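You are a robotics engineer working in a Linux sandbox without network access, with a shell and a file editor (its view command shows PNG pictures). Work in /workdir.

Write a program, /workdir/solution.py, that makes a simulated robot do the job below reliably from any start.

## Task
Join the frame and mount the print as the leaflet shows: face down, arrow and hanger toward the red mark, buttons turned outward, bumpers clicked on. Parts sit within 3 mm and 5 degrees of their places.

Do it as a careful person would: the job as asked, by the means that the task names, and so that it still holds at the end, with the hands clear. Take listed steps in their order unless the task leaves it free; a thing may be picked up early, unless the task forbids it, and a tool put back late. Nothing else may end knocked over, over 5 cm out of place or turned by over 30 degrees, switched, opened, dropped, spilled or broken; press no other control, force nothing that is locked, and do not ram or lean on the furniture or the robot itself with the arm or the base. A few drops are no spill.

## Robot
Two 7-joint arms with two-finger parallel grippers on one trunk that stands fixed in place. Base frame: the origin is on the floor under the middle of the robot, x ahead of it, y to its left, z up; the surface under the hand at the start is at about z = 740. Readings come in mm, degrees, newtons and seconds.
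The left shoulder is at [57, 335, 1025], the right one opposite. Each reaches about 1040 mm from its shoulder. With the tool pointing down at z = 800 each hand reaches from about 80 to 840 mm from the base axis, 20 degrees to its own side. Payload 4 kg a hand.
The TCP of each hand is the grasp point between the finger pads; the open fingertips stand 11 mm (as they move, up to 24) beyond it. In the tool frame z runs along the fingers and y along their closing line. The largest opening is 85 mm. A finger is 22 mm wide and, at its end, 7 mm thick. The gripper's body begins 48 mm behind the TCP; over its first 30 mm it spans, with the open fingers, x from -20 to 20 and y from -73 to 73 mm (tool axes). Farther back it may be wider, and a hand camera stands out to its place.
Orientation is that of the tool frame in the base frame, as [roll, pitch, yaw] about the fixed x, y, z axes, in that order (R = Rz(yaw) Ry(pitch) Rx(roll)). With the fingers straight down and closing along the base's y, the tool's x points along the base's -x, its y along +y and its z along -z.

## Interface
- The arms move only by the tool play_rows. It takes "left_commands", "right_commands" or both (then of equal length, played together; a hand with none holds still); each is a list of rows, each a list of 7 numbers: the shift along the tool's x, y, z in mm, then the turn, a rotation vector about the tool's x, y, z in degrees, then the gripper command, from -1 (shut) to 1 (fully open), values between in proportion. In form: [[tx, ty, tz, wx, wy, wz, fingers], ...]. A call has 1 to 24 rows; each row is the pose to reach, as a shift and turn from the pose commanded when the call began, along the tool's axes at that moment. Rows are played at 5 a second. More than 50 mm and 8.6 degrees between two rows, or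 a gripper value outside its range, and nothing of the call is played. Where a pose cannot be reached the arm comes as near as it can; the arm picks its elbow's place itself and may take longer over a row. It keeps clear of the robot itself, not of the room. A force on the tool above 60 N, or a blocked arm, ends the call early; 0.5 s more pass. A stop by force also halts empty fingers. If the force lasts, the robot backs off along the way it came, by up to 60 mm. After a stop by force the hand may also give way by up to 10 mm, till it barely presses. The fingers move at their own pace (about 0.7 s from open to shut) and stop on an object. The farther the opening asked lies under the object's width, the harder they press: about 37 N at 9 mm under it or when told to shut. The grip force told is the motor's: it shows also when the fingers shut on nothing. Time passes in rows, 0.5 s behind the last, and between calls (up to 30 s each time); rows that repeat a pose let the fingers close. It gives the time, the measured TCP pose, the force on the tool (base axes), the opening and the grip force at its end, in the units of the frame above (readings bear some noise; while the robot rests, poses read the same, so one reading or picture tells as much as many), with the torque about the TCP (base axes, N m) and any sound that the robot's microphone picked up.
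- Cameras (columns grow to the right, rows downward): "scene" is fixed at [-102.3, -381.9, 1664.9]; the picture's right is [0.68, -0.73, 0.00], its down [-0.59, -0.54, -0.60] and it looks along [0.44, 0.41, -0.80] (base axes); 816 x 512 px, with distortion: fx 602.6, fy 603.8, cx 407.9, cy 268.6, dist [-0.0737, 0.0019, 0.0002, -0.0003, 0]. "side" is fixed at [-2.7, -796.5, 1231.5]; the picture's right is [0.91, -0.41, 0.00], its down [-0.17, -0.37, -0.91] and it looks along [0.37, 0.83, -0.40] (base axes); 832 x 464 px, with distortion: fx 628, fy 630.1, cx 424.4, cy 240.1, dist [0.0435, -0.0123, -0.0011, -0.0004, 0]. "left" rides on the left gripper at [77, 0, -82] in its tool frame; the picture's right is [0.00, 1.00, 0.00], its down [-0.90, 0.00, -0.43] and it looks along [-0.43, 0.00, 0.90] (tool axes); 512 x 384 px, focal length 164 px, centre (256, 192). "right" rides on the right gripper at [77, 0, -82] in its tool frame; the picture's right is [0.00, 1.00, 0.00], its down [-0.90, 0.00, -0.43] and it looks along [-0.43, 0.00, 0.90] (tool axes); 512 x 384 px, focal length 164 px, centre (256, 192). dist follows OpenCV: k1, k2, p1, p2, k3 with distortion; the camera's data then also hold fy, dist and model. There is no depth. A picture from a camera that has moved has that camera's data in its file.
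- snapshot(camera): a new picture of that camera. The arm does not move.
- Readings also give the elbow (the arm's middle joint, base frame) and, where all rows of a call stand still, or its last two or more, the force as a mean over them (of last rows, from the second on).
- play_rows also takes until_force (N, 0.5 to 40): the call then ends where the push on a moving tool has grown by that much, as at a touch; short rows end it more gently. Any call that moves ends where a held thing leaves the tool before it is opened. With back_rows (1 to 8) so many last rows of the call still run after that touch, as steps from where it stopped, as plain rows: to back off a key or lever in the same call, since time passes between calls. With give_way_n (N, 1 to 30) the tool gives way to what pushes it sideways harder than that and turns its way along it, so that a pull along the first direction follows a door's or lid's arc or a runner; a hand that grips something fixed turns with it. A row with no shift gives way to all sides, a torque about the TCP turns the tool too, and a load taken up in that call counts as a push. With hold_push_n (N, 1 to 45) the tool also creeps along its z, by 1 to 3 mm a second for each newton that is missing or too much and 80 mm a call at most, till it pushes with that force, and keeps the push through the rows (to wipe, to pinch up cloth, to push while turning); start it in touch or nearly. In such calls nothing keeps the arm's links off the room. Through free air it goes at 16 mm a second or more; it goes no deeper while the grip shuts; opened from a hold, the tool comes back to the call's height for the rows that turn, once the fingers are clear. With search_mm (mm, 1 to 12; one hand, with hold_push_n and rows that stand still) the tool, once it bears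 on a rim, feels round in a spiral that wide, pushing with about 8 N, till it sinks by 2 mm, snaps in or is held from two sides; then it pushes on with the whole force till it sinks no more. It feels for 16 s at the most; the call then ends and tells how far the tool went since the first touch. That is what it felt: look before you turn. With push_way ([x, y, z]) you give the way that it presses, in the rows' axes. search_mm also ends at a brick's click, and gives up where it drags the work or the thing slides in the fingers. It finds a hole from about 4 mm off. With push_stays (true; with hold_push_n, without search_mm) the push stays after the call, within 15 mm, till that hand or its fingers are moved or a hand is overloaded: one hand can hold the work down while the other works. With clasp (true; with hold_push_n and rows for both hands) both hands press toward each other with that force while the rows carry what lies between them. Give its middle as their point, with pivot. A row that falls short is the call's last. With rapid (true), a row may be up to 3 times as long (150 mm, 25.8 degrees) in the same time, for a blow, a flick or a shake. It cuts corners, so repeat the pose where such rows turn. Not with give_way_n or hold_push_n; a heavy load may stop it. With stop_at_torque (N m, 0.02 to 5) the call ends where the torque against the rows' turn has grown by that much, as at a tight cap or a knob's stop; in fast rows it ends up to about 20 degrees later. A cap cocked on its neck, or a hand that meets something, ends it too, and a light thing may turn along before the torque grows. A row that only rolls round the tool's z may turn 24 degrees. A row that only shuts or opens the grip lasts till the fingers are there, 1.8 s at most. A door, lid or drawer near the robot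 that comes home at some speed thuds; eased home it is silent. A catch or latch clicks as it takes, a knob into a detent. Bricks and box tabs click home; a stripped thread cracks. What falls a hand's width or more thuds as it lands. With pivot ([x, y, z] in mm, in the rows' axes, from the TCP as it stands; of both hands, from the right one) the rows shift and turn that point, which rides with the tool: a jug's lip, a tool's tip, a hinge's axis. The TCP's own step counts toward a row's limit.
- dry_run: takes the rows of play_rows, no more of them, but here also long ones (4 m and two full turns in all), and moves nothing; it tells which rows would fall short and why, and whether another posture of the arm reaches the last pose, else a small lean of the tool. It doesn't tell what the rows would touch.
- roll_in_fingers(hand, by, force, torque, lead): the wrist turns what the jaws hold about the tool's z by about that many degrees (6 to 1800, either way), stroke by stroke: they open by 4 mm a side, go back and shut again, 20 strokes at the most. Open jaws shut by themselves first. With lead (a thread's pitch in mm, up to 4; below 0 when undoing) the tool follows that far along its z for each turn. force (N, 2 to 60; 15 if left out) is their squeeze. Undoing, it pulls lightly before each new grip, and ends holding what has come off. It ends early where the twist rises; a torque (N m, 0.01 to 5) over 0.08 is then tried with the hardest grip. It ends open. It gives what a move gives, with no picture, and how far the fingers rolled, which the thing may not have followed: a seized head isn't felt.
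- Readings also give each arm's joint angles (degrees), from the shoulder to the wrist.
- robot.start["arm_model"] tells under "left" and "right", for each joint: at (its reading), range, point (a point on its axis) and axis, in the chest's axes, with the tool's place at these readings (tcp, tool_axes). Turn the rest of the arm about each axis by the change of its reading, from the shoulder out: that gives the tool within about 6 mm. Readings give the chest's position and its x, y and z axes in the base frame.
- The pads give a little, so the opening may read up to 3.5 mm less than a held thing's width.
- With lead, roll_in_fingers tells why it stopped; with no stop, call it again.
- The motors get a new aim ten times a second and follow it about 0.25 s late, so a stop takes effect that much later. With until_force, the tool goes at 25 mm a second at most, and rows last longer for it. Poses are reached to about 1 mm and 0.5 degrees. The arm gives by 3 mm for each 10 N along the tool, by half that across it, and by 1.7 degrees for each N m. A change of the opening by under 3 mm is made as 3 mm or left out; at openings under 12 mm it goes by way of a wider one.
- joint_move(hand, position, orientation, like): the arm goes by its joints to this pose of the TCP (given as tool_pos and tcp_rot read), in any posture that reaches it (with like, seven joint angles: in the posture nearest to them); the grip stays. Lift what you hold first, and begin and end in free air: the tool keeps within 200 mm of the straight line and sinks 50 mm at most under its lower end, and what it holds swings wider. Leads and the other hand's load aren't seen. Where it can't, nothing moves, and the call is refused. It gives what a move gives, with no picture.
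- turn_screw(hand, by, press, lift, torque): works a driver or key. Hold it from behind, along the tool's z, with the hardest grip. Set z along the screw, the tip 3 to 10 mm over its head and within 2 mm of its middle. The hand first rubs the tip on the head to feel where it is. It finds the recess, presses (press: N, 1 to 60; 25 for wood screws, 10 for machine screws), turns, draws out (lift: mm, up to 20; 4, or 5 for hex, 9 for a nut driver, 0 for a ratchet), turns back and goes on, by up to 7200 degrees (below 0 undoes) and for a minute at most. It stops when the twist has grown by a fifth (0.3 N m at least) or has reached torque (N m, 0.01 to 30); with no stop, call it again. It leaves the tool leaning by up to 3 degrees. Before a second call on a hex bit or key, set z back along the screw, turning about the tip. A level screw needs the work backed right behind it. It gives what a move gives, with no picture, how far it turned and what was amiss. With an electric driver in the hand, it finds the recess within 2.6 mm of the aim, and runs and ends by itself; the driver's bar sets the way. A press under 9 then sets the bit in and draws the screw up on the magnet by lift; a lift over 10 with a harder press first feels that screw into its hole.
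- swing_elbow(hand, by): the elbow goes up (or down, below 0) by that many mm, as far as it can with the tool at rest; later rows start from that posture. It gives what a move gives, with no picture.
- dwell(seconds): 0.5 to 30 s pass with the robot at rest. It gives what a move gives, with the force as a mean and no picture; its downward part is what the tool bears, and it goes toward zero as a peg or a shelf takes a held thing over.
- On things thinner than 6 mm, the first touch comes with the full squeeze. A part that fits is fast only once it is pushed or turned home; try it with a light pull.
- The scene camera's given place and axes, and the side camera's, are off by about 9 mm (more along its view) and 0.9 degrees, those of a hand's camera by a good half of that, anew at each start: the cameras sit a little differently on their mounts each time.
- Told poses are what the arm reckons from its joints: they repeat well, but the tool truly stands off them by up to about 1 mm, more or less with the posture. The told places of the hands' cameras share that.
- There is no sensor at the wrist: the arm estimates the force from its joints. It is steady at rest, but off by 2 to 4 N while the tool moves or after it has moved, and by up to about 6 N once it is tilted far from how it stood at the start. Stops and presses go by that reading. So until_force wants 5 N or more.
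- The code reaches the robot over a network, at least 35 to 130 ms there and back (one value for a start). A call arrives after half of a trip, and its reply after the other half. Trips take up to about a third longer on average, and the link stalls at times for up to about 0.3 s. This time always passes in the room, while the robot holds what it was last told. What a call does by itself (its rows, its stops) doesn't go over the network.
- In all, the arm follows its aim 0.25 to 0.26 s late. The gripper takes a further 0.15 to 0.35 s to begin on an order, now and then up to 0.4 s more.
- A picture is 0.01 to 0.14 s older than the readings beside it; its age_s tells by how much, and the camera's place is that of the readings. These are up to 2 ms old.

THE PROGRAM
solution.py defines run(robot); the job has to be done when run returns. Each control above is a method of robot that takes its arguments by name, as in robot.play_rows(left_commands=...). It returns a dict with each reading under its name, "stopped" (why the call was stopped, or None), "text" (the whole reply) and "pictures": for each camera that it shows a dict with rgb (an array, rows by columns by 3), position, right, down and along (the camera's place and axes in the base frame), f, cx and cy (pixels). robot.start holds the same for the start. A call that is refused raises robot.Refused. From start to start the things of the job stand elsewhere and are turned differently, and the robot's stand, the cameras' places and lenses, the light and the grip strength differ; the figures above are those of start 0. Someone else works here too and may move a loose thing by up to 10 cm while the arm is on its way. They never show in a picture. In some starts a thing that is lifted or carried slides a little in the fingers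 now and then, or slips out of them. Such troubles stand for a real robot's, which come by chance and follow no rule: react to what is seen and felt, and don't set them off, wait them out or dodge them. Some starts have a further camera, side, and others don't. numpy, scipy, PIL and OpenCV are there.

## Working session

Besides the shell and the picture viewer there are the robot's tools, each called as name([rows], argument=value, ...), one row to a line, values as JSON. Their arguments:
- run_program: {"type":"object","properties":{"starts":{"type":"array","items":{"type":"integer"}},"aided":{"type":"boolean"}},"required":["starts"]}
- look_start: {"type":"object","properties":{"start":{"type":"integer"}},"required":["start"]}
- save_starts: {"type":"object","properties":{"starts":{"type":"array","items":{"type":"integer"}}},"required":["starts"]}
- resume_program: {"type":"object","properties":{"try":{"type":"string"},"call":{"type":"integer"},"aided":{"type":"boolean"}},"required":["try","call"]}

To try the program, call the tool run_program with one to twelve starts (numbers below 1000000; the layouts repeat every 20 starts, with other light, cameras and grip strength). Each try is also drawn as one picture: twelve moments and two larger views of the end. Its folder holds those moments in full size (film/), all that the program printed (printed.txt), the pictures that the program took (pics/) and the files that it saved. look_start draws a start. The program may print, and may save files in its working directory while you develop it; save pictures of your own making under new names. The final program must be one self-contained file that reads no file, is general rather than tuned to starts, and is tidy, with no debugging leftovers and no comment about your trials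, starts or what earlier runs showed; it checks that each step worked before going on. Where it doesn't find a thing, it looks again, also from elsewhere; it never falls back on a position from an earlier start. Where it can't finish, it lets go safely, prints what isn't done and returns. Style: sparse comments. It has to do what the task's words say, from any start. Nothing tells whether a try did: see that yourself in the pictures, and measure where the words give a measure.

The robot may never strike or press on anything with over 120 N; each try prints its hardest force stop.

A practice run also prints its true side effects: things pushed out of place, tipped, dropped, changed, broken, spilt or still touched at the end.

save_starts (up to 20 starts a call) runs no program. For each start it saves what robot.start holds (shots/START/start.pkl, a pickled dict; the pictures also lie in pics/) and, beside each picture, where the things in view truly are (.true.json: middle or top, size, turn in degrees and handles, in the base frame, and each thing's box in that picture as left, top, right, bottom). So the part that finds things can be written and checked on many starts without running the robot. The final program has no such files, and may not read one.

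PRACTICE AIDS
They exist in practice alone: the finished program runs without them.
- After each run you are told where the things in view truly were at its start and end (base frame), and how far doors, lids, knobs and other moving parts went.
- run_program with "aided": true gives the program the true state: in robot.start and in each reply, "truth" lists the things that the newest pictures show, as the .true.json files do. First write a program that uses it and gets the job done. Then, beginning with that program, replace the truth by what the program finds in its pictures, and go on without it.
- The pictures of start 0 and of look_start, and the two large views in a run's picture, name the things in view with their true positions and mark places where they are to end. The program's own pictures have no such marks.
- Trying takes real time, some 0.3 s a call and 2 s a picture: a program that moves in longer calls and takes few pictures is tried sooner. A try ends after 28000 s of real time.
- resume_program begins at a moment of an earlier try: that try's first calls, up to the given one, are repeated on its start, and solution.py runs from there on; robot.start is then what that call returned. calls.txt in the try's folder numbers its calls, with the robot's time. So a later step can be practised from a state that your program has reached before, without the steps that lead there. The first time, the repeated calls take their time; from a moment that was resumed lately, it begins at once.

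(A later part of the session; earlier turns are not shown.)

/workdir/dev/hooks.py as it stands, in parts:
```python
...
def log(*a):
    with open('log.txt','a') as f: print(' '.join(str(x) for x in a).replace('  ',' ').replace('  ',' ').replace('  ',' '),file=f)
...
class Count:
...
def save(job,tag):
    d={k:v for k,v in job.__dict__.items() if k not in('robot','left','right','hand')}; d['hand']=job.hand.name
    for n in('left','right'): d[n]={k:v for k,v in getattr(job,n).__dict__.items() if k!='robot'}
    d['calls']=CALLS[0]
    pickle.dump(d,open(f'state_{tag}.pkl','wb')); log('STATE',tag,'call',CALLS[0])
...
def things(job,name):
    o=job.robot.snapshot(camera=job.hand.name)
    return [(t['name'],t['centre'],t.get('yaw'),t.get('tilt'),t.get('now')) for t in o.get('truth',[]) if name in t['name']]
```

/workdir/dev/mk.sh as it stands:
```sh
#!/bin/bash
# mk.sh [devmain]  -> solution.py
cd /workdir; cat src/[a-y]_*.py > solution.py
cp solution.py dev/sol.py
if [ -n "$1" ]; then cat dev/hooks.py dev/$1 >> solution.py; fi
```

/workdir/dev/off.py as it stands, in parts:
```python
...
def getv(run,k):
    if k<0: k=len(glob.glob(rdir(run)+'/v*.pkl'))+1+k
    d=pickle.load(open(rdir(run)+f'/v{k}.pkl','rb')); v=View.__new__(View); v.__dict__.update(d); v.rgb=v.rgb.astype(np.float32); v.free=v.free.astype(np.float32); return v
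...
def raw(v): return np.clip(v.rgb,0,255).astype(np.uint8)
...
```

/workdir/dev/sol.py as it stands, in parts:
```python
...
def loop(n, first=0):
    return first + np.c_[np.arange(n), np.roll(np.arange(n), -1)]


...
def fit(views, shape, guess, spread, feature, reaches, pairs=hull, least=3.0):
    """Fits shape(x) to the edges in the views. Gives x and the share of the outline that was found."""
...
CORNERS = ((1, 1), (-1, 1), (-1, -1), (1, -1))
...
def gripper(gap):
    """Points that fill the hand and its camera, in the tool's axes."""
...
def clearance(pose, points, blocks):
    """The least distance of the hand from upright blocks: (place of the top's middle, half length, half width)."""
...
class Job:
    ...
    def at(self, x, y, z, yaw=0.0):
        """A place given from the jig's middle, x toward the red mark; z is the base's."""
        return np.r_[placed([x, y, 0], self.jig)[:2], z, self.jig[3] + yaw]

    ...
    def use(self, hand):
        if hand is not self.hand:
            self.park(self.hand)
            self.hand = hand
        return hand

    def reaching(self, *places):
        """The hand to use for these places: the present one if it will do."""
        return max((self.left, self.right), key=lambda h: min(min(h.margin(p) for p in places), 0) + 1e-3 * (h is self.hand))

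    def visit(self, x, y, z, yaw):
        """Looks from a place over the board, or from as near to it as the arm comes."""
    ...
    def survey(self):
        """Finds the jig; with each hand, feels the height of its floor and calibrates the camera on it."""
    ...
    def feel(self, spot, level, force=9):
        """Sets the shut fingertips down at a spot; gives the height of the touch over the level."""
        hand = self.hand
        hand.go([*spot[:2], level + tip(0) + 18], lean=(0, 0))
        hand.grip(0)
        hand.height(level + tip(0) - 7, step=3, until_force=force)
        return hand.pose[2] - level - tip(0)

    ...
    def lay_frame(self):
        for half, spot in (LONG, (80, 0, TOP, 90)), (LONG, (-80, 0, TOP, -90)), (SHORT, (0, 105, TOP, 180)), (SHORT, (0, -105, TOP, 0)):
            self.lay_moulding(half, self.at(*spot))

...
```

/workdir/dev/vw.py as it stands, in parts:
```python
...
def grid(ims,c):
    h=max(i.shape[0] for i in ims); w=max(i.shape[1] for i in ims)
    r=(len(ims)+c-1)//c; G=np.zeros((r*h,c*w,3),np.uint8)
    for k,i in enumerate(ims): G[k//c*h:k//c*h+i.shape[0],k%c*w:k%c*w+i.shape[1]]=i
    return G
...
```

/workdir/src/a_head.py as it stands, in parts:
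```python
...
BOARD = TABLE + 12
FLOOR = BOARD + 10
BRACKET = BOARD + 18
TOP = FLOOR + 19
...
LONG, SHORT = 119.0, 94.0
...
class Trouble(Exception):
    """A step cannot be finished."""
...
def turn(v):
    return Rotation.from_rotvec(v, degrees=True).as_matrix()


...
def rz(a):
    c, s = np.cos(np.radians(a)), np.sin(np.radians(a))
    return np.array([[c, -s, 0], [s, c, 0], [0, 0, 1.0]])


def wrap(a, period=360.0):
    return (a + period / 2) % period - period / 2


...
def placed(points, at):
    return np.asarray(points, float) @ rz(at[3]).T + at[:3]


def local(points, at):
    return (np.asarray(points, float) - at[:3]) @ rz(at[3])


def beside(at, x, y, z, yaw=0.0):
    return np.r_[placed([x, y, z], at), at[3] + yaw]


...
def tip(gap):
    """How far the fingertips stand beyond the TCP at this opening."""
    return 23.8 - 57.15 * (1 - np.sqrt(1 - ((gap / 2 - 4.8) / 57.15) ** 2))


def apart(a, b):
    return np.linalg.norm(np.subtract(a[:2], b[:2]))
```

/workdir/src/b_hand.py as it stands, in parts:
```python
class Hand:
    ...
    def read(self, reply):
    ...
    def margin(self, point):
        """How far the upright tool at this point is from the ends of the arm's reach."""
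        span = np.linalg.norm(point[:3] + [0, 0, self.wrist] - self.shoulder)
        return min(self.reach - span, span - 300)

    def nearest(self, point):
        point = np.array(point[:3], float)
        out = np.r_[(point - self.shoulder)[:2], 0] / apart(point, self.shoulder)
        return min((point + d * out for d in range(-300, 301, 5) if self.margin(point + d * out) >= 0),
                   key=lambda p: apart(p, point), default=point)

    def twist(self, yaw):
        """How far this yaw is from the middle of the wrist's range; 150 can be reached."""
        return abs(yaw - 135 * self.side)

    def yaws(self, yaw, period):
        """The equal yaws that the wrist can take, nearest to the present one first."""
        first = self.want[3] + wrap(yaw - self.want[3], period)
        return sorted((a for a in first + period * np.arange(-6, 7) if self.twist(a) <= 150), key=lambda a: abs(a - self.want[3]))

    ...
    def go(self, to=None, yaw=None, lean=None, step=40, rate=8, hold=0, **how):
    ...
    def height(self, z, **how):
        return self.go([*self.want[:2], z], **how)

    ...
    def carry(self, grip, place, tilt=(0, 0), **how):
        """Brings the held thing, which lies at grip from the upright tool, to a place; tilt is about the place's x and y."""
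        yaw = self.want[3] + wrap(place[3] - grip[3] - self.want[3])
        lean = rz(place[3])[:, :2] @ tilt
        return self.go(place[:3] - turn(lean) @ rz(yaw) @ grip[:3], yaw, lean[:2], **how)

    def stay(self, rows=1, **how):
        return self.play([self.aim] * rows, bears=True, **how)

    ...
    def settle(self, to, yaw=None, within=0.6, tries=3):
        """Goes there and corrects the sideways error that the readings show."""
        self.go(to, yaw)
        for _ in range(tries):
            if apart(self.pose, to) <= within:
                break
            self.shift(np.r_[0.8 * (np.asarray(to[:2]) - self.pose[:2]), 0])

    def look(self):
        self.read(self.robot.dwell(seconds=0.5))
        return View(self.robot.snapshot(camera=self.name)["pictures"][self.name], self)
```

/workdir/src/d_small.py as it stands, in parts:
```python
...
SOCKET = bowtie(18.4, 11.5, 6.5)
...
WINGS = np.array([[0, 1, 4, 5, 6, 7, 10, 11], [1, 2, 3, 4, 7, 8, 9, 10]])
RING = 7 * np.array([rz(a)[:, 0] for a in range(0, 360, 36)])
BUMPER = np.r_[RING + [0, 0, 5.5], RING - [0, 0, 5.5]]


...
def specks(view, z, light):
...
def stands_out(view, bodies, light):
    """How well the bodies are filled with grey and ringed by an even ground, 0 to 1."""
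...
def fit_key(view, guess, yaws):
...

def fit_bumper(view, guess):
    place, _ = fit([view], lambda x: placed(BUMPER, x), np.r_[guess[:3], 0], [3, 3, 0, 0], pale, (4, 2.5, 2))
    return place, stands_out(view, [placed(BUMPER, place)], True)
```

```bash
cd /workdir; python3 - <<'E'
p='src/d_small.py'; s=open(p).read()
s=s.replace('''RING = 7 * np.array([rz(a)[:, 0] for a in range(0, 360, 36)])
BUMPER = np.r_[RING + [0, 0, 5.5], RING - [0, 0, 5.5]]
''','''DISC = 6.9 * np.array([rz(a)[:, 0] for a in range(0, 360, 45)])
''')
s=s[:s.index("def fit_bumper")]+'''def fit_bumper(view, guess):
    """Fits the bumper's bright top."""
    place, share = fit([view], lambda x: placed(DISC, x), np.r_[guess[:3], 0], [3, 3, 0, 0], pale, (5, 3, 2))
    return place, share * stands_out(view, [placed(DISC, place)], True)


'''
open(p,'w').write(s)
E
cat > src/f_keys.py <<'E'

    def blocks(self):
        """What the hand has to keep clear of."""
        out = [(self.at(0, 0, TOP), SHORT, LONG), (self.at(0, 0, FLOOR), 108, 133)]
        for i, j in CORNERS:
            out += [(self.at(82 * i, 125 * j, BRACKET), 24, 6), (self.at(100 * i, 107 * j, BRACKET), 6, 24)]
        for x in -165, -79, 6, 88:
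            out += [(self.at(x, 295, BOARD + 130), 4, 90), (self.at(x, 216, BRACKET + 1), 9, 11)]
        return out

    def loose_keys(self, view):
        found = []
        for ground, inside in (BOARD, False), (FLOOR, True):
            for p in specks(view, ground + 6.5, False):
                out = np.abs(local(p, self.jig)[:2])
                if (out < (55, 80)).all() if inside else (out > (112, 137)).any():
                    found.append(fit_key(view, p, range(0, 180, 30)))
        log('keys', found)
        return [p for p, score in found if score > 0.62]

    def key_grasp(self, hand, key):
        """The best way to take a key: (merit, yaw, opening, whether that is square on its long sides)."""
        inside = (np.abs(local(key[:3], self.jig)[:2]) < (55, 80)).all()
        blocks, plans = self.blocks()[2 * inside:], []
        for yaw in hand.yaws(key[3], 90):
            width, length = (11, 18) if abs(wrap(yaw - key[3], 180)) < 45 else (18, 11)
            for skew in 0, 12, -12, 24, -24:
                opening = width + 8 + length * abs(np.sin(np.radians(skew)))
                room = clearance(np.r_[key[:2], key[2] + tip(width), yaw + skew, 0, 0], gripper(opening), blocks)
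                square = width == 11 and skew == 0
                merit = 3 * min(room, 4) + 0.1 * min(room, 12) + 3 * square - abs(skew) / 12 - hand.twist(yaw) / 200
                if hand.twist(yaw + skew) <= 150:
                    plans.append((merit, yaw + skew, opening, square))
        return max(plans)

    def take_key(self, wanted):
        """Lifts a key, with the wanted hand if that reaches one. Gives its foot's place in the hand, and whether it is held square."""
        self.use(wanted)
        others = []
        for spot in (-70, -90, 905, 0), (-70, 90, 905, 0), (0, 90, 905, 270), (0, -90, 905, 90), (60, 0, 905, 180), (0, -250, 905, 90):
            wanted.opening = 85
            found = self.loose_keys(self.visit(*spot))
            others += found
            found = [p for p in found if wanted.margin(p + [0, 0, 25, 0]) > 0]
            if found:
                break
        if not others:
            raise Trouble("a key was not found")
        hand = self.use(wanted if found else self.reaching(others[0]))
        key = max(found or others[:1], key=lambda p: self.key_grasp(hand, p)[0] - apart(p, hand.pose) / 200 + 5 * (p[2] > FLOOR))
        merit, yaw, hand.opening, square = self.key_grasp(hand, key)
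        hand.go(hand.nearest([*key[:2], 905]), yaw)
        hand.go([*key[:2], 840])
        seen, score = fit_key(hand.look(), key, [key[3]])
        log('key', seen, seen - key, score, 'merit', merit, yaw, hand.opening, square)
        if score < 0.5 or apart(seen, key) > 5:
            return None, False
        hand.settle([*seen[:2], seen[2] + tip(11) + 18], yaw + seen[3] - key[3])
        blocked = hand.height(seen[2] + tip(11), step=4, until_force=7)
        if blocked or not 9 < hand.grip(0) < 20:
            hand.grip(30)
            hand.height(860)
            return None, False
        grip = np.r_[local([*seen[:2], seen[2] - 6.5], hand.pose), 0] * [1, 0, 1, 0]
        log('grip', grip, hand.gap)
        hand.height(830)
        return grip, square and hand.gap < 12

    def put_down(self, grip, level):
        """Stands a small part in the middle of the frame."""
        hand = self.hand
        hand.go(hand.nearest([*hand.want[:2], 905]), lean=(0, 0))
        hand.go(self.at(0, 0, 905), hand.yaws(self.jig[3] + 90, 90)[0])
        hand.height(level - grip[2] + 10)
        hand.height(level - grip[2] - 5, step=2, until_force=6)
        hand.grip(hand.gap + 12)
        hand.height(860)

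    def insert_key(self, grip, socket):
        """Dips one corner in, slides it to the socket's end and stands the key up; tells whether it sank."""
        hand = self.hand
        if apart(hand.want, self.jig) > 1:
            hand.go(hand.nearest([*hand.want[:2], 905]))
        socket = np.r_[socket[:3], hand.yaws(socket[3], 180)[0]]
        hand.go(hand.nearest(self.at(0, 0, 905)), socket[3])
        hand.carry(grip, beside(socket, 0, 0, 32))
        seen, share = fit([hand.look()], lambda x: placed(SOCKET, x), socket, [2, 2, 0, 0], lambda v: -v.rgb[..., 0], (4, 2, 2), loop(6))
        log('socket', seen - socket, share)
        if share < 0.5:
            raise Trouble("a socket was not found")
        way = np.array([0.6, 0.8])

        def put(along, z, tilt, **how):
            hand.carry(grip, beside(seen, *(along * way), z), (-tilt * way[1], tilt * way[0]), **how)
            log(local(hand.pose[:3] + turn([*hand.pose[4:], 0]) @ rz(hand.pose[3]) @ grip[:3], seen), hand.force)
        put(-2.2, 4, 10)
        put(-2.2, -1.2, 10, step=2, bears=True)
        put(2.2, -1.2, 10, step=1.5, bears=True)
        put(2.2, -2.5, 0, rate=2, bears=True)
        put(0.5, -7, 0, step=2, bears=True)
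        socket[:2] = seen[:2]
        return hand.pose[2] + grip[2] < TOP - 4.5, socket

    def set_key(self, socket):
        hand = self.reaching(socket + [0, 0, 50, 0])
        for _ in range(8):
            try:
                grip, square = self.take_key(hand)
                if grip is None:
                    continue
                if square and self.hand is hand:
                    sunk, socket = self.insert_key(grip, socket)
                    if sunk:
                        break
                self.put_down(grip, FLOOR)
            except Lost:
                self.hand.grip(30)
                self.hand.height(860)
        else:
            raise Trouble("a key did not go into its socket")
        hand.grip(hand.gap + 10)
        hand.height(TOP + tip(0) + 25)
        log('stands', self.feel(socket, TOP, 6))
        hand.stay(8, hold_push_n=40)
        log('pressed', hand.pose[2] - TOP - tip(0), hand.force)
        hand.height(TOP + tip(0) + 25)

    def join_frame(self):
        sockets = [self.at(81.1 * i, 106.1 * j, TOP, -45 * i * j) for i, j in CORNERS]
        for socket in sorted(sockets, key=lambda s: self.right.margin(s + [0, 0, 50, 0])):
            self.set_key(socket)
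E
cat > dev/k1.py <<'E'
def run(robot):
    job=Job(Count(robot)); job.survey(); save(job,'survey')
    job.lay_frame(); save(job,'mould')
    job.join_frame()
    job.hand.opening=85; job.visit(0,0,880,-90)
    save(job,'keys')
    log([t[1:] for t in things(job, 'key')], things(job, 'jig'))
E
dev/mk.sh k1.py; python3 -c "import solution"
```

```text
(no output)
```

run_program(starts=[4,6,8,13], aided=true)

```text
start 4: the program ran to its end; ended at 699 s after 430 calls; force stops 0; side effects: none; picture: runs/019_start4/film.png
truly, at the start (base frame, mm): long moulding middle [515.0, -150.0, 761.0], turned -90.0 degrees; long moulding middle [354.0, -198.0, 761.0], turned -88.0 degrees; short moulding middle [435.0, -150.0, 761.0], turned -90.0 degrees; short moulding middle [281.0, -196.0, 761.0], turned 80.0 degrees; butterfly key middle [267.0, 301.0, 758.0], turned 160.0 degrees; butterfly key middle [286.0, 214.0, 758.0], turned 17.0 degrees; butterfly key middle [283.0, 163.0, 758.0], turned -140.0 degrees; butterfly key middle [284.0, 90.0, 758.0], turned 97.0 degrees; acrylic sheet middle [252.0, 445.0, 817.0], turned -90.0 degrees; large window mount middle [338.0, 445.0, 817.0], turned -90.0 degrees; river print middle [423.0, 445.0, 817.0], turned 90.0 degrees; buttoned back middle [507.0, 445.0, 817.0], turned -90.0 degrees; wall bumper middle [306.0, 310.0, 757.0], turned 31.0 degrees; wall bumper middle [252.0, 125.0, 757.0], turned -90.0 degrees; upper left frame button middle [504.0, 483.0, 871.0], turned to -0.0 degrees (shut 90.0, open 0.0); upper right frame button middle [504.0, 403.0, 871.0], turned to -0.0 degrees (shut 90.0, open 0.0)
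truly, at the end (base frame, mm): long moulding middle [495.0, 150.0, 771.0], turned 90.0 degrees; long moulding middle [341.0, 150.0, 771.0], turned -90.0 degrees; short moulding middle [417.0, 252.0, 771.0], turned -180.0 degrees; short moulding middle [418.0, 47.0, 771.0], turned 0.0 degrees; butterfly key middle [337.0, 43.0, 775.0], turned 134.0 degrees; butterfly key middle [499.0, 44.0, 775.0], turned 43.0 degrees; butterfly key middle [336.0, 255.0, 775.0], turned -137.0 degrees; butterfly key middle [498.0, 256.0, 775.0], turned 132.0 degrees; acrylic sheet middle [252.0, 445.0, 817.0], turned -90.0 degrees; large window mount middle [338.0, 445.0, 817.0], turned -90.0 degrees; river print middle [423.0, 445.0, 817.0], turned 90.0 degrees; buttoned back middle [507.0, 445.0, 817.0], turned -90.0 degrees; wall bumper middle [306.0, 310.0, 757.0], turned 31.0 degrees; wall bumper middle [252.0, 125.0, 757.0], turned -90.0 degrees; joining jig middle [417.0, 150.0, 761.0], turned -90.0 degrees; joining board middle [387.0, 150.0, 755.0], turned -90.0 degrees
truly, parts that move: upper left frame button turns from 90 (shut) to 0 (open) degrees: -0 at the start, -0 to -0 on the way, -0 at the end; upper right frame button turns from 90 (shut) to 0 (open) degrees: -0 at the start, -0 to -0 on the way, -0 at the end; right frame button turns from 90 (shut) to 0 (open) degrees: 0 at the start, 0 to 0 on the way, 0 at the end

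start 6: the program ran to its end; ended at 459 s after 317 calls; force stops 0; side effects: none; picture: runs/019_start6/film.png
truly, at the start (base frame, mm): long moulding middle [565.0, -350.0, 761.0], turned -90.0 degrees; long moulding middle [405.0, -350.0, 761.0], turned -90.0 degrees; short moulding middle [487.0, -448.0, 761.0], turned 89.0 degrees; short moulding middle [281.0, -281.0, 761.0], turned 102.0 degrees; butterfly key middle [310.0, 96.0, 758.0], turned -23.0 degrees; butterfly key middle [324.0, 26.0, 758.0], turned -63.0 degrees; butterfly key middle [333.0, -62.0, 758.0], turned 3.0 degrees; butterfly key middle [589.0, -207.0, 758.0], turned -127.0 degrees; acrylic sheet middle [302.0, 245.0, 817.0], turned -90.0 degrees; large window mount middle [388.0, 245.0, 817.0], turned -90.0 degrees; river print middle [473.0, 245.0, 817.0], turned 90.0 degrees; buttoned back middle [557.0, 245.0, 817.0], turned -90.0 degrees; wall bumper middle [339.0, -117.0, 757.0], turned 174.0 degrees; wall bumper middle [302.0, -8.0, 757.0], turned 0.0 degrees; joining jig middle [467.0, -50.0, 761.0], turned -90.0 degrees; joining board middle [437.0, -50.0, 755.0], turned -90.0 degrees
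truly, at the end (base frame, mm): long moulding middle [545.0, -50.0, 771.0], turned 90.0 degrees; long moulding middle [391.0, -50.0, 771.0], turned -90.0 degrees; short moulding middle [468.0, 52.0, 771.0], turned -180.0 degrees; short moulding middle [468.0, -152.0, 771.0], turned 0.0 degrees; butterfly key middle [549.0, -156.0, 775.0], turned 45.0 degrees; butterfly key middle [387.0, -156.0, 775.0], turned -45.0 degrees; butterfly key middle [548.0, 56.0, 775.0], turned -45.0 degrees; butterfly key middle [387.0, 55.0, 775.0], turned -135.0 degrees; acrylic sheet middle [302.0, 245.0, 817.0], turned -90.0 degrees; large window mount middle [388.0, 245.0, 817.0], turned -90.0 degrees; river print middle [473.0, 245.0, 817.0], turned 90.0 degrees; buttoned back middle [557.0, 245.0, 817.0], turned -90.0 degrees; wall bumper middle [339.0, -117.0, 757.0], turned 174.0 degrees; wall bumper middle [302.0, -8.0, 757.0], turned 0.0 degrees; joining jig middle [467.0, -50.0, 761.0], turned -90.0 degrees; joining board middle [437.0, -50.0, 755.0], turned -90.0 degrees
truly, parts that move: upper left frame button turns from 90 (shut) to 0 (open) degrees: -0 at the start, -0 to -0 on the way, -0 at the end; left frame button turns from 90 (shut) to 0 (open) degrees: 0 at the start, 0 to 0 on the way, 0 at the end; upper right frame button turns from 90 (shut) to 0 (open) degrees: -0 at the start, -0 to -0 on the way, -0 at the end; right frame button turns from 90 (shut) to 0 (open) degrees: 0 at the start, 0 to 0 on the way, 0 at the end

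start 8: the program crashed; ended at 451 s after 315 calls; force stops 0; side effects: none; picture: runs/019_start8/film.png
truly, at the start (base frame, mm): long moulding middle [565.0, -150.0, 761.0], turned -90.0 degrees; long moulding middle [405.0, -150.0, 761.0], turned -90.0 degrees; short moulding middle [486.0, -156.0, 761.0], turned 77.0 degrees; short moulding middle [314.0, -216.0, 761.0], turned 105.0 degrees; butterfly key middle [323.0, 254.0, 758.0], turned 88.0 degrees; butterfly key middle [375.0, 308.0, 758.0], turned -27.0 degrees; butterfly key middle [335.0, 56.0, 758.0], turned -3.0 degrees; butterfly key middle [309.0, 210.0, 758.0], turned -162.0 degrees; acrylic sheet middle [302.0, 445.0, 817.0], turned -90.0 degrees; large window mount middle [388.0, 445.0, 817.0], turned -90.0 degrees; river print middle [473.0, 445.0, 817.0], turned 90.0 degrees; buttoned back middle [557.0, 445.0, 817.0], turned -90.0 degrees; wall bumper middle [343.0, -9.0, 757.0], turned 177.0 degrees; wall bumper middle [328.0, 88.0, 757.0], turned -87.0 degrees; upper right frame button middle [554.0, 403.0, 871.0], turned to -0.0 degrees (shut 90.0, open 0.0); right frame button middle [555.0, 366.0, 815.0], turned to 0.0 degrees (shut 90.0, open 0.0)
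truly, at the end (base frame, mm): long moulding middle [544.0, 150.0, 771.0], turned 90.0 degrees; long moulding middle [390.0, 150.0, 771.0], turned -90.0 degrees; short moulding middle [467.0, 48.0, 771.0], turned 0.0 degrees; short moulding middle [467.0, 252.0, 771.0], turned -180.0 degrees; butterfly key middle [323.0, 254.0, 758.0], turned 88.0 degrees; butterfly key middle [375.0, 308.0, 758.0], turned -27.0 degrees; butterfly key middle [547.0, 256.0, 775.0], turned -44.0 degrees; butterfly key middle [309.0, 210.0, 758.0], turned -162.0 degrees; acrylic sheet middle [302.0, 445.0, 817.0], turned -90.0 degrees; large window mount middle [387.0, 445.0, 817.0], turned -90.0 degrees; river print middle [473.0, 445.0, 817.0], turned 90.0 degrees; buttoned back middle [557.0, 445.0, 817.0], turned -90.0 degrees; wall bumper middle [343.0, -9.0, 757.0], turned 177.0 degrees; wall bumper middle [328.0, 88.0, 757.0], turned -87.0 degrees; joining board middle [437.0, 150.0, 755.0], turned -90.0 degrees; joining jig middle [467.0, 150.0, 761.0], turned -90.0 degrees
truly, parts that move: upper right frame button turns from 90 (shut) to 0 (open) degrees: -0 at the start, -0 to -0 on the way, -0 at the end; right frame button turns from 90 (shut) to 0 (open) degrees: 0 at the start, 0 to 0 on the way, 0 at the end; upper left frame button turns from 90 (shut) to 0 (open) degrees: -0 at the start, -0 to -0 on the way, -0 at the end
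Traceback (most recent call last):
  File "solution.py", line 920, in run
    job.join_frame()
    ~~~~~~~~~~~~~~^^
  File "solution.py", line 877, in join_frame
    self.set_key(socket)
    ~~~~~~~~~~~~^^^^^^^^
  File "solution.py", line 866, in set_key
    raise Trouble("a key did not go into its socket")
<run_path>.Trouble: a key did not go into its socket

start 13: the program crashed; ended at 406 s after 284 calls; force stops 0; side effects: jf key3 is still touched; picture: runs/019_start13/film.png
truly, at the start (base frame, mm): long moulding middle [568.0, -217.0, 761.0], turned -93.0 degrees; long moulding middle [396.0, -224.0, 761.0], turned 89.0 degrees; short moulding middle [507.0, -240.0, 761.0], turned -90.0 degrees; short moulding middle [288.0, -239.0, 761.0], turned 121.0 degrees; butterfly key middle [332.0, 139.0, 758.0], turned -167.0 degrees; butterfly key middle [332.0, -73.0, 758.0], turned 155.0 degrees; butterfly key middle [431.0, 209.0, 758.0], turned -141.0 degrees; butterfly key middle [302.0, -80.0, 758.0], turned -90.0 degrees; acrylic sheet middle [302.0, 345.0, 817.0], turned -90.0 degrees; large window mount middle [388.0, 345.0, 817.0], turned -90.0 degrees; river print middle [473.0, 345.0, 817.0], turned 90.0 degrees; buttoned back middle [558.0, 345.0, 817.0], turned -90.0 degrees; wall bumper middle [509.0, 204.0, 757.0], turned 12.0 degrees; wall bumper middle [334.0, 1.0, 757.0], turned 88.0 degrees; upper right frame button middle [554.0, 303.0, 871.0], turned to -0.0 degrees (shut 90.0, open 0.0); upper left frame button middle [554.0, 383.0, 871.0], turned to -0.0 degrees (shut 90.0, open 0.0)
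truly, at the end (base frame, mm): long moulding middle [390.0, 50.0, 771.0], turned -90.0 degrees; long moulding middle [544.0, 50.0, 771.0], turned 90.0 degrees; short moulding middle [467.0, 152.0, 771.0], turned -180.0 degrees; short moulding middle [467.0, -52.0, 771.0], turned 0.0 degrees; butterfly key middle [548.0, 156.0, 775.0], turned 138.0 degrees; butterfly key middle [468.0, 51.0, 780.0], turned 90.0 degrees; butterfly key middle [468.0, 53.0, 793.0], turned -180.0 degrees; butterfly key middle [468.0, 51.0, 768.0], turned -90.0 degrees; acrylic sheet middle [302.0, 345.0, 817.0], turned -90.0 degrees; large window mount middle [388.0, 345.0, 817.0], turned -90.0 degrees; river print middle [473.0, 345.0, 817.0], turned 90.0 degrees; buttoned back middle [557.0, 345.0, 817.0], turned -90.0 degrees; wall bumper middle [509.0, 204.0, 757.0], turned 12.0 degrees; wall bumper middle [334.0, 1.0, 757.0], turned 88.0 degrees; joining jig middle [467.0, 50.0, 761.0], turned -90.0 degrees; joining board middle [437.0, 50.0, 755.0], turned -90.0 degrees
truly, parts that move: upper right frame button turns from 90 (shut) to 0 (open) degrees: -0 at the start, -0 to -0 on the way, -0 at the end; upper left frame button turns from 90 (shut) to 0 (open) degrees: -0 at the start, -0 to -0 on the way, -0 at the end; right frame button turns from 90 (shut) to 0 (open) degrees: 0 at the start, 0 to 0 on the way, 0 at the end; lower right frame button turns from 90 (shut) to 0 (open) degrees: 0 at the start, 0 to 0 on the way, 0 at the end
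Traceback (most recent call last):
  File "solution.py", line 920, in run
    job.join_frame()
    ~~~~~~~~~~~~~~^^
  File "solution.py", line 877, in join_frame
    self.set_key(socket)
    ~~~~~~~~~~~~^^^^^^^^
  File "solution.py", line 861, in set_key
    self.put_down(grip, FLOOR)
    ~~~~~~~~~~~~~^^^^^^^^^^^^^
  File "solution.py", line 820, in put_down
    hand.height(level - grip[2] + 10)
    ~~~~~~~~~~~^^^^^^^^^^^^^^^^^^^^^^
  File "solution.py", line 181, in height
    return self.go([*self.want[:2], z], **how)
           ~~~~~~~^^^^^^^^^^^^^^^^^^^^^^^^^^^^
  File "solution.py", line 169, in go
    raise Trouble(f"the {self.name} hand cannot reach where it was sent")
<run_path>.Trouble: the right hand cannot reach where it was sent
```

```bash
cd /workdir; for s in 8 13 4; do echo == $s; sed -n '/STATE mould/,$p' runs/019_start$s/log.txt | grep -v '^#' | sed 's/array//g; s/np.float64//g; s/\([0-9]\.[0-9][0-9]\)[0-9]*/\1/g' | cut -c1-220 | head -48; done
```

```text
== 8
STATE mould call 160
VIEW 24 left [397.73 59.42 903.93 -0. 0.1 0.2 ]
keys [(([231.83, 0.13, 758.5 , 100.84]), (0.15)), (([231.25, 89.47, 758.5 , 90.82]), (0.21)), (([231.97, 230.4 , 758.5 , 101.36]), (0.18)), (([309.74, 210.34, 758.5 , 15.46]), (0.98)), (([323.65, 255.07, 758.5 , 87.57]),
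VIEW 25 left [336.34 55.68 839.03 176. -0.19 0.11]
key [335.75 56.09 758.5 -3.3 ] [-0.2 0.24 0. 0.78] 0.79 merit 15.97 175.91 19.0 True
grip [ 0.45 0. -30.4 0. ] 10.8
VIEW 26 left [548.29 256.64 843.13 135.2 -0.07 -0.21]
socket [-0.39 0.27 0. 0. ] 1.0
[-1.2 -2.34 4.93] [-1.1 -0.3 0.9]
[-1.43 -2.34 0.42] [-1.3 -0.1 3.5]
[ 0.36 0.72 -0.97] [ 2.4 0.6 -0.6]
[ 0.53 1.5 -0.8 ] [3.1 0.3 1.4]
[ 0.5 0.61 -6.5 ] [-0.8 0. -0.2]
stands 0.89
pressed 0.19 [-12.3 1. 40.7]
VIEW 27 left [398.49 59.97 904.3 -0. 0.2 0.3 ]
keys [(([231.57, 89.8 , 758.5 , 93.53]), (0.35)), (([232.04, 0.37, 758.5 , 99.66]), (0.17)), (([232.36, 230.85, 758.5 , 102.12]), (0.19)), (([309.95, 210.38, 758.5 , 15.29]), (0.97)), (([324.29, 254.8 , 758.5 , 89.94]), 
VIEW 28 left [397.72 240.25 904. -0.1 -0. 0. ]
keys [(([231.47, 139.36, 758.5 , 91.72]), (0.07)), (([231.07, 233.99, 758.5 , 20.34]), (0.08)), (([233.36, 357.97, 758.5 , 113.99]), (0.09)), (([309.94, 210.1 , 758.5 , 17.72]), (0.89)), (([323.88, 254.5 , 758.5 , 87.76]
VIEW 29 left [376.55 307.52 839.06 65.8 -0.13 -0.05]
key [376.18 308.48 758.5 -26.65] [ 0.16 0.16 0. -2.64] 0.90 merit 12.33 65.99 26.0 False
VIEW 30 left [398.19 59.56 903.7 0.1 0.1 0.3 ]
keys [(([231.58, 0.58, 758.5 , 86.1 ]), (0.21)), (([232.61, 89.39, 758.5 , 104.82]), (0.22)), (([232.14, 229.86, 758.5 , 101.48]), (0.19)), (([309.76, 210.33, 758.5 , 15.27]), (0.99)), (([323.69, 255. , 758.5 , 87.3 ]), 
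VIEW 31 left [397.83 239.52 903.53 -0. 0.1 0.2 ]
keys [(([231.51, 233.14, 758.5 , 18.76]), (0.10)), (([231.36, 138.71, 758.5 , 91.55]), (0.07)), (([232.2 , 357.71, 758.5 , 99.75]), (0.09)), (([310.06, 210.12, 758.5 , 17.16]), (0.92)), (([323.97, 254.23, 758.5 , 87.8 ])
VIEW 32 left [377.21 308.46 839.36 64. -0.09 0.04]
key [376.34 308.74 758.5 -26.14] [-0. 0.16 0. -0.42] 0.93 merit 12.29 64.28 26.0 False
VIEW 33 left [397.72 60.99 904.5 0. -0.2 -0. ]
keys [(([231.96, 90.83, 758.5 , 95.11]), (0.31)), (([232.15, 2.15, 758.5 , 82.75]), (0.18)), (([232.06, 231.13, 758.5 , 98.6 ]), (0.14)), (([309.95, 210.29, 758.5 , 15. ]), (0.98)), (([324.06, 254.75, 758.5 , 88.16]), (0
VIEW 34 left [397.72 238.79 903.9 0. -0.2 -0. ]
keys [(([231.11, 138.41, 758.5 , 90.84]), (0.07)), (([231.9 , 227.28, 758.5 , 99.45]), (0.09)), (([232.76, 356.79, 758.5 , 70.73]), (0.08)), (([309.78, 209.92, 758.5 , 16.78]), (0.97)), (([323.79, 253.99, 758.5 , 87.64])
VIEW 35 left [375.88 307.48 839.5 66.4 -0.04 -0.09]
key [376.16 308.51 758.5 -25.97] [ 0.23 0.36 0. -2.35] 0.88 merit 12.32 66.38 26.0 False
VIEW 36 left [398.57 59.18 903.96 0. 0. 0.1 ]
keys [(([232.04, 0.13, 758.5 , 98.53]), (0.17)), (([232.09, 89.29, 758.5 , 98.81]), (0.27)), (([232.5 , 228.22, 758.5 , 103.24]), (0.18)), (([309.78, 210.06, 758.5 , 14.85]), (0.97)), (([323.77, 254.62, 758.5 , 87.83]), 
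VIEW 37 left [398.37 239.18 903.56 0. 0. 0.1 ]
keys [(([232.08, 138.14, 758.5 , 81.07]), (0.09)), (([230.37, 232.6 , 758.5 , 18.63]), (0.10)), (([309.82, 210.21, 758.5 , 18.1 ]), (0.99)), (([323.78, 254.34, 758.5 , 86.82]), (0.85)), (([376.12, 308.57, 758.5 , -25.01]
VIEW 38 left [377.08 308.59 838.96 65.1 -0.09 0.04]
key [376.29 308.57 758.5 -26.35] [ 0.17 -0. 0. -1.35] 0.95 merit 12.31 64.99 26.0 False
VIEW 39 left [396.92 59.95 904.2 0.2 0. 0. ]
keys [(([231.21, 0.96, 758.5 , 87.6 ]), (0.20)), (([231.68, 89.74, 758.5 , 96.5 ]), (0.30)), (([231.57, 230.61, 758.5 , 96.01]), (0.20)), (([309.7 , 210.35, 758.5 , 14.89]), (0.99)), (([323.69, 254.8 , 758.5 , 87.38]), (
VIEW 40 left [398.46 238.97 903.73 0.1 -0.1 -0.1 ]
keys [(([231.12, 138.48, 758.5 , 91.86]), (0.09)), (([232.16, 358.5 , 758.5 , 100.96]), (0.12)), (([309.68, 210.24, 758.5 , 20.61]), (1.0)), (([323.84, 254.24, 758.5 , 87.38]), (0.82)), (([376.06, 308.62, 758.5 , -24.43]
VIEW 41 left [376.75 309. 839.16 65.5 -0.17 -0.14]
key [376.11 308.73 758.5 -26.2 ] [ 0.05 0.11 0. -1.77] 0.94 merit 12.34 65.57 26.0 False
VIEW 42 left [398.93 59.5 904.13 0.4 0.2 0.2 ]
keys [(([231.31, 0.2 , 758.5 , 90.66]), (0.17)), (([231.77, 88.78, 758.5 , 97.26]), (0.27)), (([232.29, 232.69, 758.5 , 102.48]), (0.18)), (([309.6 , 210.22, 758.5 , 14.61]), (0.98)), (([323.73, 254.59, 758.5 , 87.02]), 
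VIEW 43 left [398.37 239.59 904.36 -0.1 0.1 0.1 ]
== 13
STATE mould call 154
VIEW 24 right [396.49 -41.48 904.37 -0.1 -0.1 -0.2 ]
keys [(([230.93, -46.11, 758.5 , 96.72]), (0.10)), (([235.32, 16.53, 758.5 , 12.71]), (0.06)), (([301.5, -81.1, 758.5, 89.2]), (0.9)), (([331.57, -74.04, 758.5 , -25.82]), (0.98)), (([331.83, 138.38, 758.5 , 11.66]), (1.
VIEW 25 right [300.09 -81.38 839.27 -90.9 -0.2 0. ]
key [301.74 -81.61 758.5 89.92] [ 0.24 -0.51 0. 0.71] 0.87 merit 15.97 -90.79 19.0 True
grip [ 0.61 -0. -30.5 0. ] 10.8
VIEW 26 right [547.57 154.18 843.06 -45.4 0.14 -0. ]
socket [-0.15 -0.03 0. 0. ] 1.0
[-1.4 -3.9 3.66] [-1.9 -1.9 0.2]
[-1.42 -3.83 3.45] [-1.8 -2. 0.1]
[ 1.19 -2.09 3.44] [-2. -2.2 0.4]
[ 1.58 -0.51 2.4 ] [-1.9 -0.9 1.6]
[ 0.38 -1.52 0. ] [-1.5 -0.5 4.6]
VIEW 27 right [396.3 -40.32 905.1 -0.4 -0.2 0. ]
keys [(([230.63, -76.3 , 758.5 , 89.91]), (0.20)), (([230.8 , -45.26, 758.5 , 97.44]), (0.09)), (([231.25, 12.32, 758.5 , 100.55]), (0.12)), (([331.66, -73.88, 758.5 , -24.29]), (0.98)), (([331.77, 138.3 , 758.5 , 10.96]
VIEW 28 right [ 330.57 -73.82 839.23 -204.3 -0.14 0.17]
key [331.33 -74. 758.5 -25.96] [-0.33 -0.13 0. -1.67] 0.66 merit 15.61 -204.28 19.0 True
grip [ -0.2 0. -31. 0. ] 11.2
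VIEW 29 right [ 547.05 154.14 843.73 -225.1 -0.07 -0.21]
socket [-0.49 0.83 0. 0. ] 0.86
[-1.74 -1.63 4.11] [-2.4 -1.2 1.1]
[-1.54 -1.85 0.09] [-2.4 -1.2 2.9]
[-0.19 1.63 0.11] [-0.1 0.3 0.3]
[ 2.06 2.16 -0.5 ] [-2.9 -3. 3.9]
[ 2.11 0.41 -0.1 ] [-4. -3.3 8.8]
VIEW 30 right [396.4 -41.49 904.5 -0.4 0.1 -0. ]
keys [(([231.06, -77.59, 758.5 , 80.82]), (0.24)), (([230.86, -46.31, 758.5 , 96.09]), (0.09)), (([230.45, 16.78, 758.5 , 163.99]), (0.05)), (([331.72, 138.39, 758.5 , 11.24]), (1.0))]
VIEW 31 right [ 331.54 137.72 839.27 -168.7 -0.14 0.18]
key [331.72 137.75 758.5 13.92] [ 0. -0.65 0. 2.68] 0.87 merit 16.03 -168.75 19.0 True
grip [ -0.23 -0. -29.8 0. ] 11.2
VIEW 32 right [ 546.65 155.25 841.63 -225. -0. 0.14]
socket [ 0.27 -1.16 0. 0. ] 1.0
[-2.15 -1.46 3.88] [-2.3 -1. 0.7]
[-1.46 -1.81 0.07] [-2.2 -1.1 3.4]
[ 1.01 0.43 -1.61] [0.7 1.6 0.8]
[ 1.08 0.73 -1.3 ] [0.5 0.6 3. ]
[ 1.15 0.14 -5.8 ] [-1.2 -1.8 4.3]
stands 0.89
pressed 0.19 [-11.2 -12.6 40.5]
VIEW 33 right [396.91 -41.93 905.03 -0.1 0. 0.2 ]
keys [(([230.98, 15.25, 758.5 , -2.1 ]), (0.13)), (([231.25, -78.19, 758.5 , 79.6 ]), (0.14)), (([230.82, -46.87, 758.5 , 95.49]), (0.08))]
VIEW 34 right [396.21 138.3 904.13 -0. -0. 0.2 ]
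keys [(([236.09, 54.16, 758.5 , -11.09]), (0.09)), (([231.71, 147.74, 758.5 , 100.9 ]), (0.10)), (([231.46, 112.17, 758.5 , 100.36]), (0.09)), (([401.69, 186.35, 758.5 , 11.45]), (0.07)), (([404.32, 336.19, 758.5 , 152.6
VIEW 35 right [ 430.82 208.22 839.36 -257.1 -0.16 0.27]
key [430.9 208.15 758.5 38.79] [-0.77 -0.31 0. 1.73] 0.98 merit 10.58 -256.93 30.47 False
VIEW 36 right [396.4 -41.65 904.4 -0.4 0.2 -0. ]
keys [(([231.3 , -46.5 , 758.5 , 97.84]), (0.08)), (([232.26, 10.87, 758.5 , 106.19]), (0.08))]
VIEW 37 right [396.7 138.65 904.4 -0.3 -0.1 0. ]
== 4
STATE mould call 161
VIEW 25 left [347.95 60.87 905.43 0.1 -0. 0.2 ]
keys [(([283.39, 164.27, 758.5 , 39.04]), (0.97)), (([286.21, 215.32, 758.5 , 16.31]), (0.98)), (([284.55, 90.91, 758.5 , 96.3 ]), (0.83)), (([368.05, 65.78, 768.5 , 168.72]), (0.18))]
VIEW 26 left [284.73 90.68 839.8 96.2 0. -0. ]
key [284.73 91.28 758.5 96.98] [0.18 0.37 0. 0.69] 0.79 merit 15.48 96.29 19.0 True
grip [ 0.44 -0. -30.5 0. ] 10.8
VIEW 27 left [498.78 257.57 843.26 134.8 -0.21 0.07]
socket [-0.26 0.62 0. 0. ] 1.0
[-1.34 -1.34 4.13] [-1.4 -0.4 -0.8]
[-1.77 -1.62 0.13] [-1.8 -0.3 4.7]
[ 1.07 1.34 -1.77] [1.9 0.8 0.7]
[ 1.03 2.07 -2. ] [ 1.4 -0.8 1. ]
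[ 0.11 0.78 -6.3 ] [-0.5 -1.9 2.6]
stands 1.09
pressed 0.29 [-9.9 0.7 38.7]
VIEW 28 left [348.31 61.02 903.4 -0. 0.2 0.3 ]
keys [(([283.21, 164.1 , 758.5 , 40.81]), (1.0)), (([285.99, 215.25, 758.5 , 16.23]), (0.98))]
VIEW 29 left [347.01 241.32 903.9 -0. 0.2 0.3 ]
keys [(([267.29, 302.19, 758.5 , -19.43]), (1.0)), (([283.61, 163.63, 758.5 , 39.96]), (1.0)), (([288.69, 219.31, 758.5 , -14.09]), (0.40)), (([353.1 , 287.91, 758.5 , 14.15]), (0.26)), (([349.5 , 423.01, 758.5 , 91.43])
VIEW 30 left [417.45 241.08 903.76 270.2 0.1 -0.1 ]
keys [(([189.61, 360.9 , 758.5 , 73.43]), (0.01)), (([223.74, 372.81, 758.5 , 85.24]), (0.21)), (([266.79, 301.86, 758.5 , -15.1 ]), (0.95)), (([509.02, 392.56, 758.5 , 115.95]), (0.12)), (([625.37, 265.54, 758.5 , -9.23
VIEW 31 left [417.75 61.68 904.13 90.1 0.1 -0.1 ]
keys [(([629.81, -11.84, 758.5 , -1.73]), (0.09)), (([626.15, 72.56, 758.5 , 28.96]), (0.03)), (([627.04, 150.41, 758.5 , 17.22]), (0.12))]
VIEW 32 left [477.84 151.57 903.9 180.1 -0.3 -0. ]
keys [(([598.65, 21.28, 758.5 , 96.7 ]), (0.08)), (([601.71, 320.8 , 758.5 , 66.85]), (0.20)), (([612.87, 281.35, 758.5 , 157.87]), (0.16)), (([620.51, 132.42, 758.5 , 162.84]), (0.00)), (([627.02, 53.83, 758.5 , 154.79]
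VIEW 33 left [417.05 -98.3 903.84 90.1 0.4 -0.1 ]
keys [(([603.72, -61.92, 758.5 , 25.27]), (0.32)), (([632.81, 9.02, 758.5 , 18.02]), (0.10))]
VIEW 34 right [ 282.61 163.6 839.3 -139.1 0.15 0.13]
key [282.96 163.23 758.5 40.09] [-0.25 -0.87 0. -0.73] 0.85 merit 15.65 -139.18 19.0 True
grip [ 0.12 0. -30.2 0. ] 11.2
VIEW 35 left [347.8 60.91 904.16 0.1 0.1 0.1 ]
keys [(([286.25, 215.36, 758.5 , 16.08]), (0.97))]
VIEW 36 left [347.98 241.43 903.83 0. -0. -0.1 ]
keys [(([267.26, 302.06, 758.5 , -19.59]), (0.99)), (([286.82, 219.27, 758.5 , -13.44]), (0.39)), (([349.22, 425. , 758.5 , 86.26]), (0.40))]
VIEW 37 left [417.58 241.79 904.13 270. -0.1 -0.1 ]
keys [(([189.83, 360.37, 758.5 , 71.47]), (0.01)), (([224.42, 372.19, 758.5 , 81.17]), (0.21)), (([267.09, 301.86, 758.5 , 163.09]), (0.98)), (([506.38, 392.66, 758.5 , 77.09]), (0.12)), (([626.35, 267.42, 758.5 , -20.65
VIEW 38 left [417.79 151.89 838.66 180.6 -0.1 -0.1 ]
key [417.52 152.3 768.5 0.93] [-0.69 0.77 0. 0.45] 0.80 merit 15.97 180.47 19.0 True
grip [ -0.28 -0. -30. 0. ] 11.2
VIEW 39 left [335.71 256.77 842.16 224.7 0.07 -0.07]
socket [ 0.52 -0.37 0. 0. ] 0.86
[-1.89 -1.6 4.41] [-1. -1. 1.8]
[-1.2 -1.05 0.2 ] [-1.8 0.1 6.1]
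[ 0.88 0.68 -1.48] [-1.4 2.4 1.5]
[ 1.08 1.21 -2.5 ] [-2.8 1.1 -0.1]
[ 0.79 1.09 -6.2 ] [-1.9 -1.6 3.7]
stands 0.89
pressed 0.29 [-6.3 0.7 39. ]
```

```bash
cd /workdir; grep -A7 'VIEW 29 ' runs/019_start8/log.txt | cut -c1-260;  grep -A16 'VIEW 26 ' runs/019_start13/log.txt | cut -c1-260; grep -A12 'VIEW 29 ' runs/019_start13/log.txt | cut -c1-260; head -4 runs/019_start6/log.txt | cut -c1-250; cd dev;  cat > /tmp/a.py <<'E'
import sys; sys.path.insert(0,'/workdir/dev')
from off import *
ims=[vw.up(raw(getv(r,k)),1.6) for r,k in (((19,13),27),((19,8),29),((19,4),36),((19,13),29))]
vw.save('a',vw.grid(ims,2))
E
python3 /tmp/a.py
```

```text
VIEW 29 left [376.55 307.52 839.06 65.8 -0.13 -0.05]
key [376.18 308.48 758.5 -26.65] [ 0.16 0.16 0. -2.64] 0.9033898305084745 merit 12.330221818359814 65.99529057487047 26.0 False
#204 l [376.18 308.48 800.3 63.35 0. 0. ] err [-1.27 0. -0.5 0.15 -0.18 0.09] gap 26.0 F [-0.7 -1.4 0.4] T [ 0.14 0. -0.08] q [-17 30 -27 129 30 27 82]
#205 l [377.2 308.48 800.3 63.35 0. 0. ] err [ 0.42 0.4 0.1 0.15 -0.13 -0.04] gap 26.0 F [-0.9 -2.4 -1.4] T [ 0.29 -0.08 -0.01] q [-17 30 -27 129 30 27 82]
#206 l [376.05 308.15 800.3 63.35 0. 0. ] err [-0.13 0.03 0.1 0.15 -0.13 -0.04] gap 26.0 F [-0.8 -1.7 -1.1] T [ 0.13 -0.08 -0.06] q [-16 30 -27 129 30 27 82]
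#207 l [376.05 308.15 782.3 63.35 0. 0. ] err [ 0.37 0.03 16. 0.05 -0.04 -0.09] gap 26.0 F [-0.7 -1. 1.1] T [ 0.11 0. -0.07] {'until_force': 7} TOUCH q [-16 31 -26 129 30 26 82]
#208 l [376.42 308.18 798.3 63.4 -0.04 -0.09] err [ 0. 0. 0. 0.1 0. -0. ] gap 30.0 F [-0.4 -0.8 0.3] T [ 0.06 0.07 -0.05] {'bears': True} q [-16 31 -26 129 30 26 82]
#209 l [376.42 308.18 860. 63.35 0. 0. ] err [-0.2 0.6 0.2 0.15 0.22 0. ] gap 30.0 F [-0.5 -2.6 -1.1] T [ 0.31 -0.04 -0.13] q [-24 23 -36 125 21 38 90]
VIEW 26 right [547.57 154.18 843.06 -45.4 0.14 -0. ]
socket [-0.15 -0.03 0. 0. ] 1.0
#172 r [550.6 155.48 815.1 -45.12 -1.39 9.9 ] err [-1.8 -1.68 -0.3 0.21 0.42 -0.44] gap 10.8 F [-1.9 -1.9 0.2] T [ 0.35 -0.49 -0.11] q [ 42 84 -95 2 89 104 90]
[-1.4 -3.9 3.66] [-1.9 -1.9 0.2]
#173 r [550.6 155.48 809.9 -45.12 -1.39 9.9 ] err [-1.8 -1.58 4.7 0.2 0.35 -0.51] gap 10.8 F [-1.8 -2. 0.1] T [ 0.36 -0.49 -0.11] {'bears': True} ['right hand out of reach, approached as far as the arm can: row 1 (row 1: joint 4 at its end (1 is at the shoul']
[-1.42 -3.83 3.45] [-1.8 -2. 0.1]
#174 r [554.96 156.09 809.9 -45.12 -1.39 9.9 ] err [-3.16 -2.89 4.7 0.19 0.49 -0.65] gap 10.8 F [-2. -2.2 0.4] T [ 0.51 -0.39 -0.07] {'bears': True} q [ 42 84 -99 2 93 104 90]
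[ 1.19 -2.09 3.44] [-2. -2.2 0.4]
#175 r [549.71 155.35 809. -45.12 0. 0. ] err [-1.61 -2.05 4.9 0.02 0.49 -0.35] gap 10.8 F [-1.9 -0.9 1.6] T [ 0.13 -0.22 0.05] {'bears': True} q [ 29 85 -98 39 94 98 67]
[ 1.58 -0.51 2.4 ] [-1.9 -0.9 1.6]
#176 r [548.03 155.11 804.5 -45.12 0. 0. ] err [-1.53 -1.71 7. 0.02 0.56 -0.43] gap 10.8 F [-1.5 -0.5 4.6] T [ 0.3 -0.37 0.03] {'bears': True} q [ 29 85 -98 40 93 98 66]
[ 0.38 -1.52 0. ] [-1.5 -0.5 4.6]
#177 r [537.47 144.46 905. -45.12 0. 0. ] err [-2.17 -2.56 5. 0.02 0.49 -0.21] gap 10.8 F [-1.9 -0.9 0.3] T [ 0.15 -0.29 -0.09] q [ 30 78 -102 37 92 106 67]
#178 r [537.47 144.46 905. -45.12 0. 0. ] err [-1.77 -0.46 0.6 0.02 -0. -0.42] gap 10.8 F [-1.4 -1. 0.4] T [ 0.23 -0.25 -0.21] q [ 30 78 -101 36 92 106 67]
#179 r [466.79 48.71 905. -90.12 0. 0. ] err [-1.69 -1.51 -0. 0.02 0.4 -0.4 ] gap 10.8 F [-1.1 -1.7 1.7] T [ 0.3 -0.28 0.04] q [ 11 71 -93 75 73 97 2]
#180 r [466.79 48.71 802.5 -90.12 0. 0. ] err [-0.19 -0.01 -0.9 0.12 0.2 -0.2 ] gap 10.8 F [-2.4 -1.6 1.6] T [ 0.29 -0.33 -0.11] q [ 10 79 -88 80 79 89 0]
#181 r [466.79 48.71 787.5 -90.12 0. 0. ] err [ 0.41 -0.01 4.6 0.12 0.2 -0.2 ] gap 10.8 F [-1.9 -0.8 2.1] T [ 0.24 -0.35 -0.01] {'until_force': 6} TOUCH q [ 10 80 -87 80 80 88 0]
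VIEW 29 right [ 547.05 154.14 843.73 -225.1 -0.07 -0.21]
socket [-0.49 0.83 0. 0. ] 0.8666666666666667
#201 r [ 544.17 155.14 815.51 -225.12 1.39 -9.9 ] err [ 0.13 -0.44 0.09 -0.05 0.1 -0.14] gap 10.8 F [-2.4 -1.2 1.1] T [ 0.03 -0.39 -0.03] q [ 32 65 -44 55 50 68 -117]
[-1.74 -1.63 4.11] [-2.4 -1.2 1.1]
#202 r [ 544.17 155.14 810.31 -225.12 1.39 -9.9 ] err [ 0.23 -0.14 1.29 -0.06 0.1 0. ] gap 10.8 F [-2.4 -1.2 2.9] T [ 0.11 -0.3 -0.11] {'bears': True} q [ 32 65 -44 55 50 68 -117]
[-1.54 -1.85 0.09] [-2.4 -1.2 2.9]
#203 r [ 539.82 154.53 810.31 -225.12 1.39 -9.9 ] err [ 1.08 -1.03 1.29 -0.05 0.1 -0.14] gap 10.8 F [-0.1 0.3 0.3] T [ 0.19 -0.4 -0.14] {'bears': True} q [ 32 64 -44 57 50 67 -118]
[-0.19 1.63 0.11] [-0.1 0.3 0.3]
#204 r [ 545.14 155.28 809.5 -225.12 0. 0. ] err [-0.84 0.12 2. 0.02 0.21 -0.07] gap 10.8 F [-2.9 -3. 3.9] T [ 0.45 -0.51 -0.16] {'bears': True} q [ 33 71 -46 39 44 81 -106]
[ 2.06 2.16 -0.5 ] [-2.9 -3. 3.9]
#205 r [ 546.83 155.52 805. -225.12 0. 0. ] err [-1.33 1.08 6.9 0.02 0.35 -0.07] gap 10.8 F [-4. -3.3 8.8] T [ 0.2 -0.37 0.01] {'bears': True} q [ 33 71 -46 38 44 81 -106]
[ 2.11 0.41 -0.1 ] [-4. -3.3 8.8]
#206 r [ 536.28 144.85 905. -225.12 0. 0. ] err [-0.08 -0.45 0.1 -0.08 0.07 -0.07] gap 10.8 F [-1. -2.1 0.7] T [ 0.33 -0.16 -0.04] q [ 33 64 -48 36 42 90 -104]
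#3 r [ 440. 0. 1000. 0. 0. 0.] err [ 0.6 -0.5 -1.2 -0.2 -0.2 -0.1] gap 85.2 F [ 0.5 -1.2 0. ] T [ 0.19 0.06 -0.08] q [ 16 35 -44 76 24 78 120]
VIEW 1 right [440.74 -0.86 997.94 -0.2 -0.2 -0.1 ]
#6 r [461.74 -48.86 940. -90. 0. 0. ] err [ 0.56 -0.54 -0.7 -0. -0. -0.3 ] gap 85.2 F [-0.2 -0.4 -1.5] T [ 0.11 -0.01 0.08] q [ 22 32 -21 86 12 64 45]
#7 r [461.74 -48.86 803.6 -90. 0. 0. ] err [ 0.16 -0.74 -0.3 0.2 -0.2 -0.1 ] gap 85.2 F [ 1.1 0.3 -0.2] T [0.02 0.17 0.04] q [ 24 43 -18 96 17 44 41]
```

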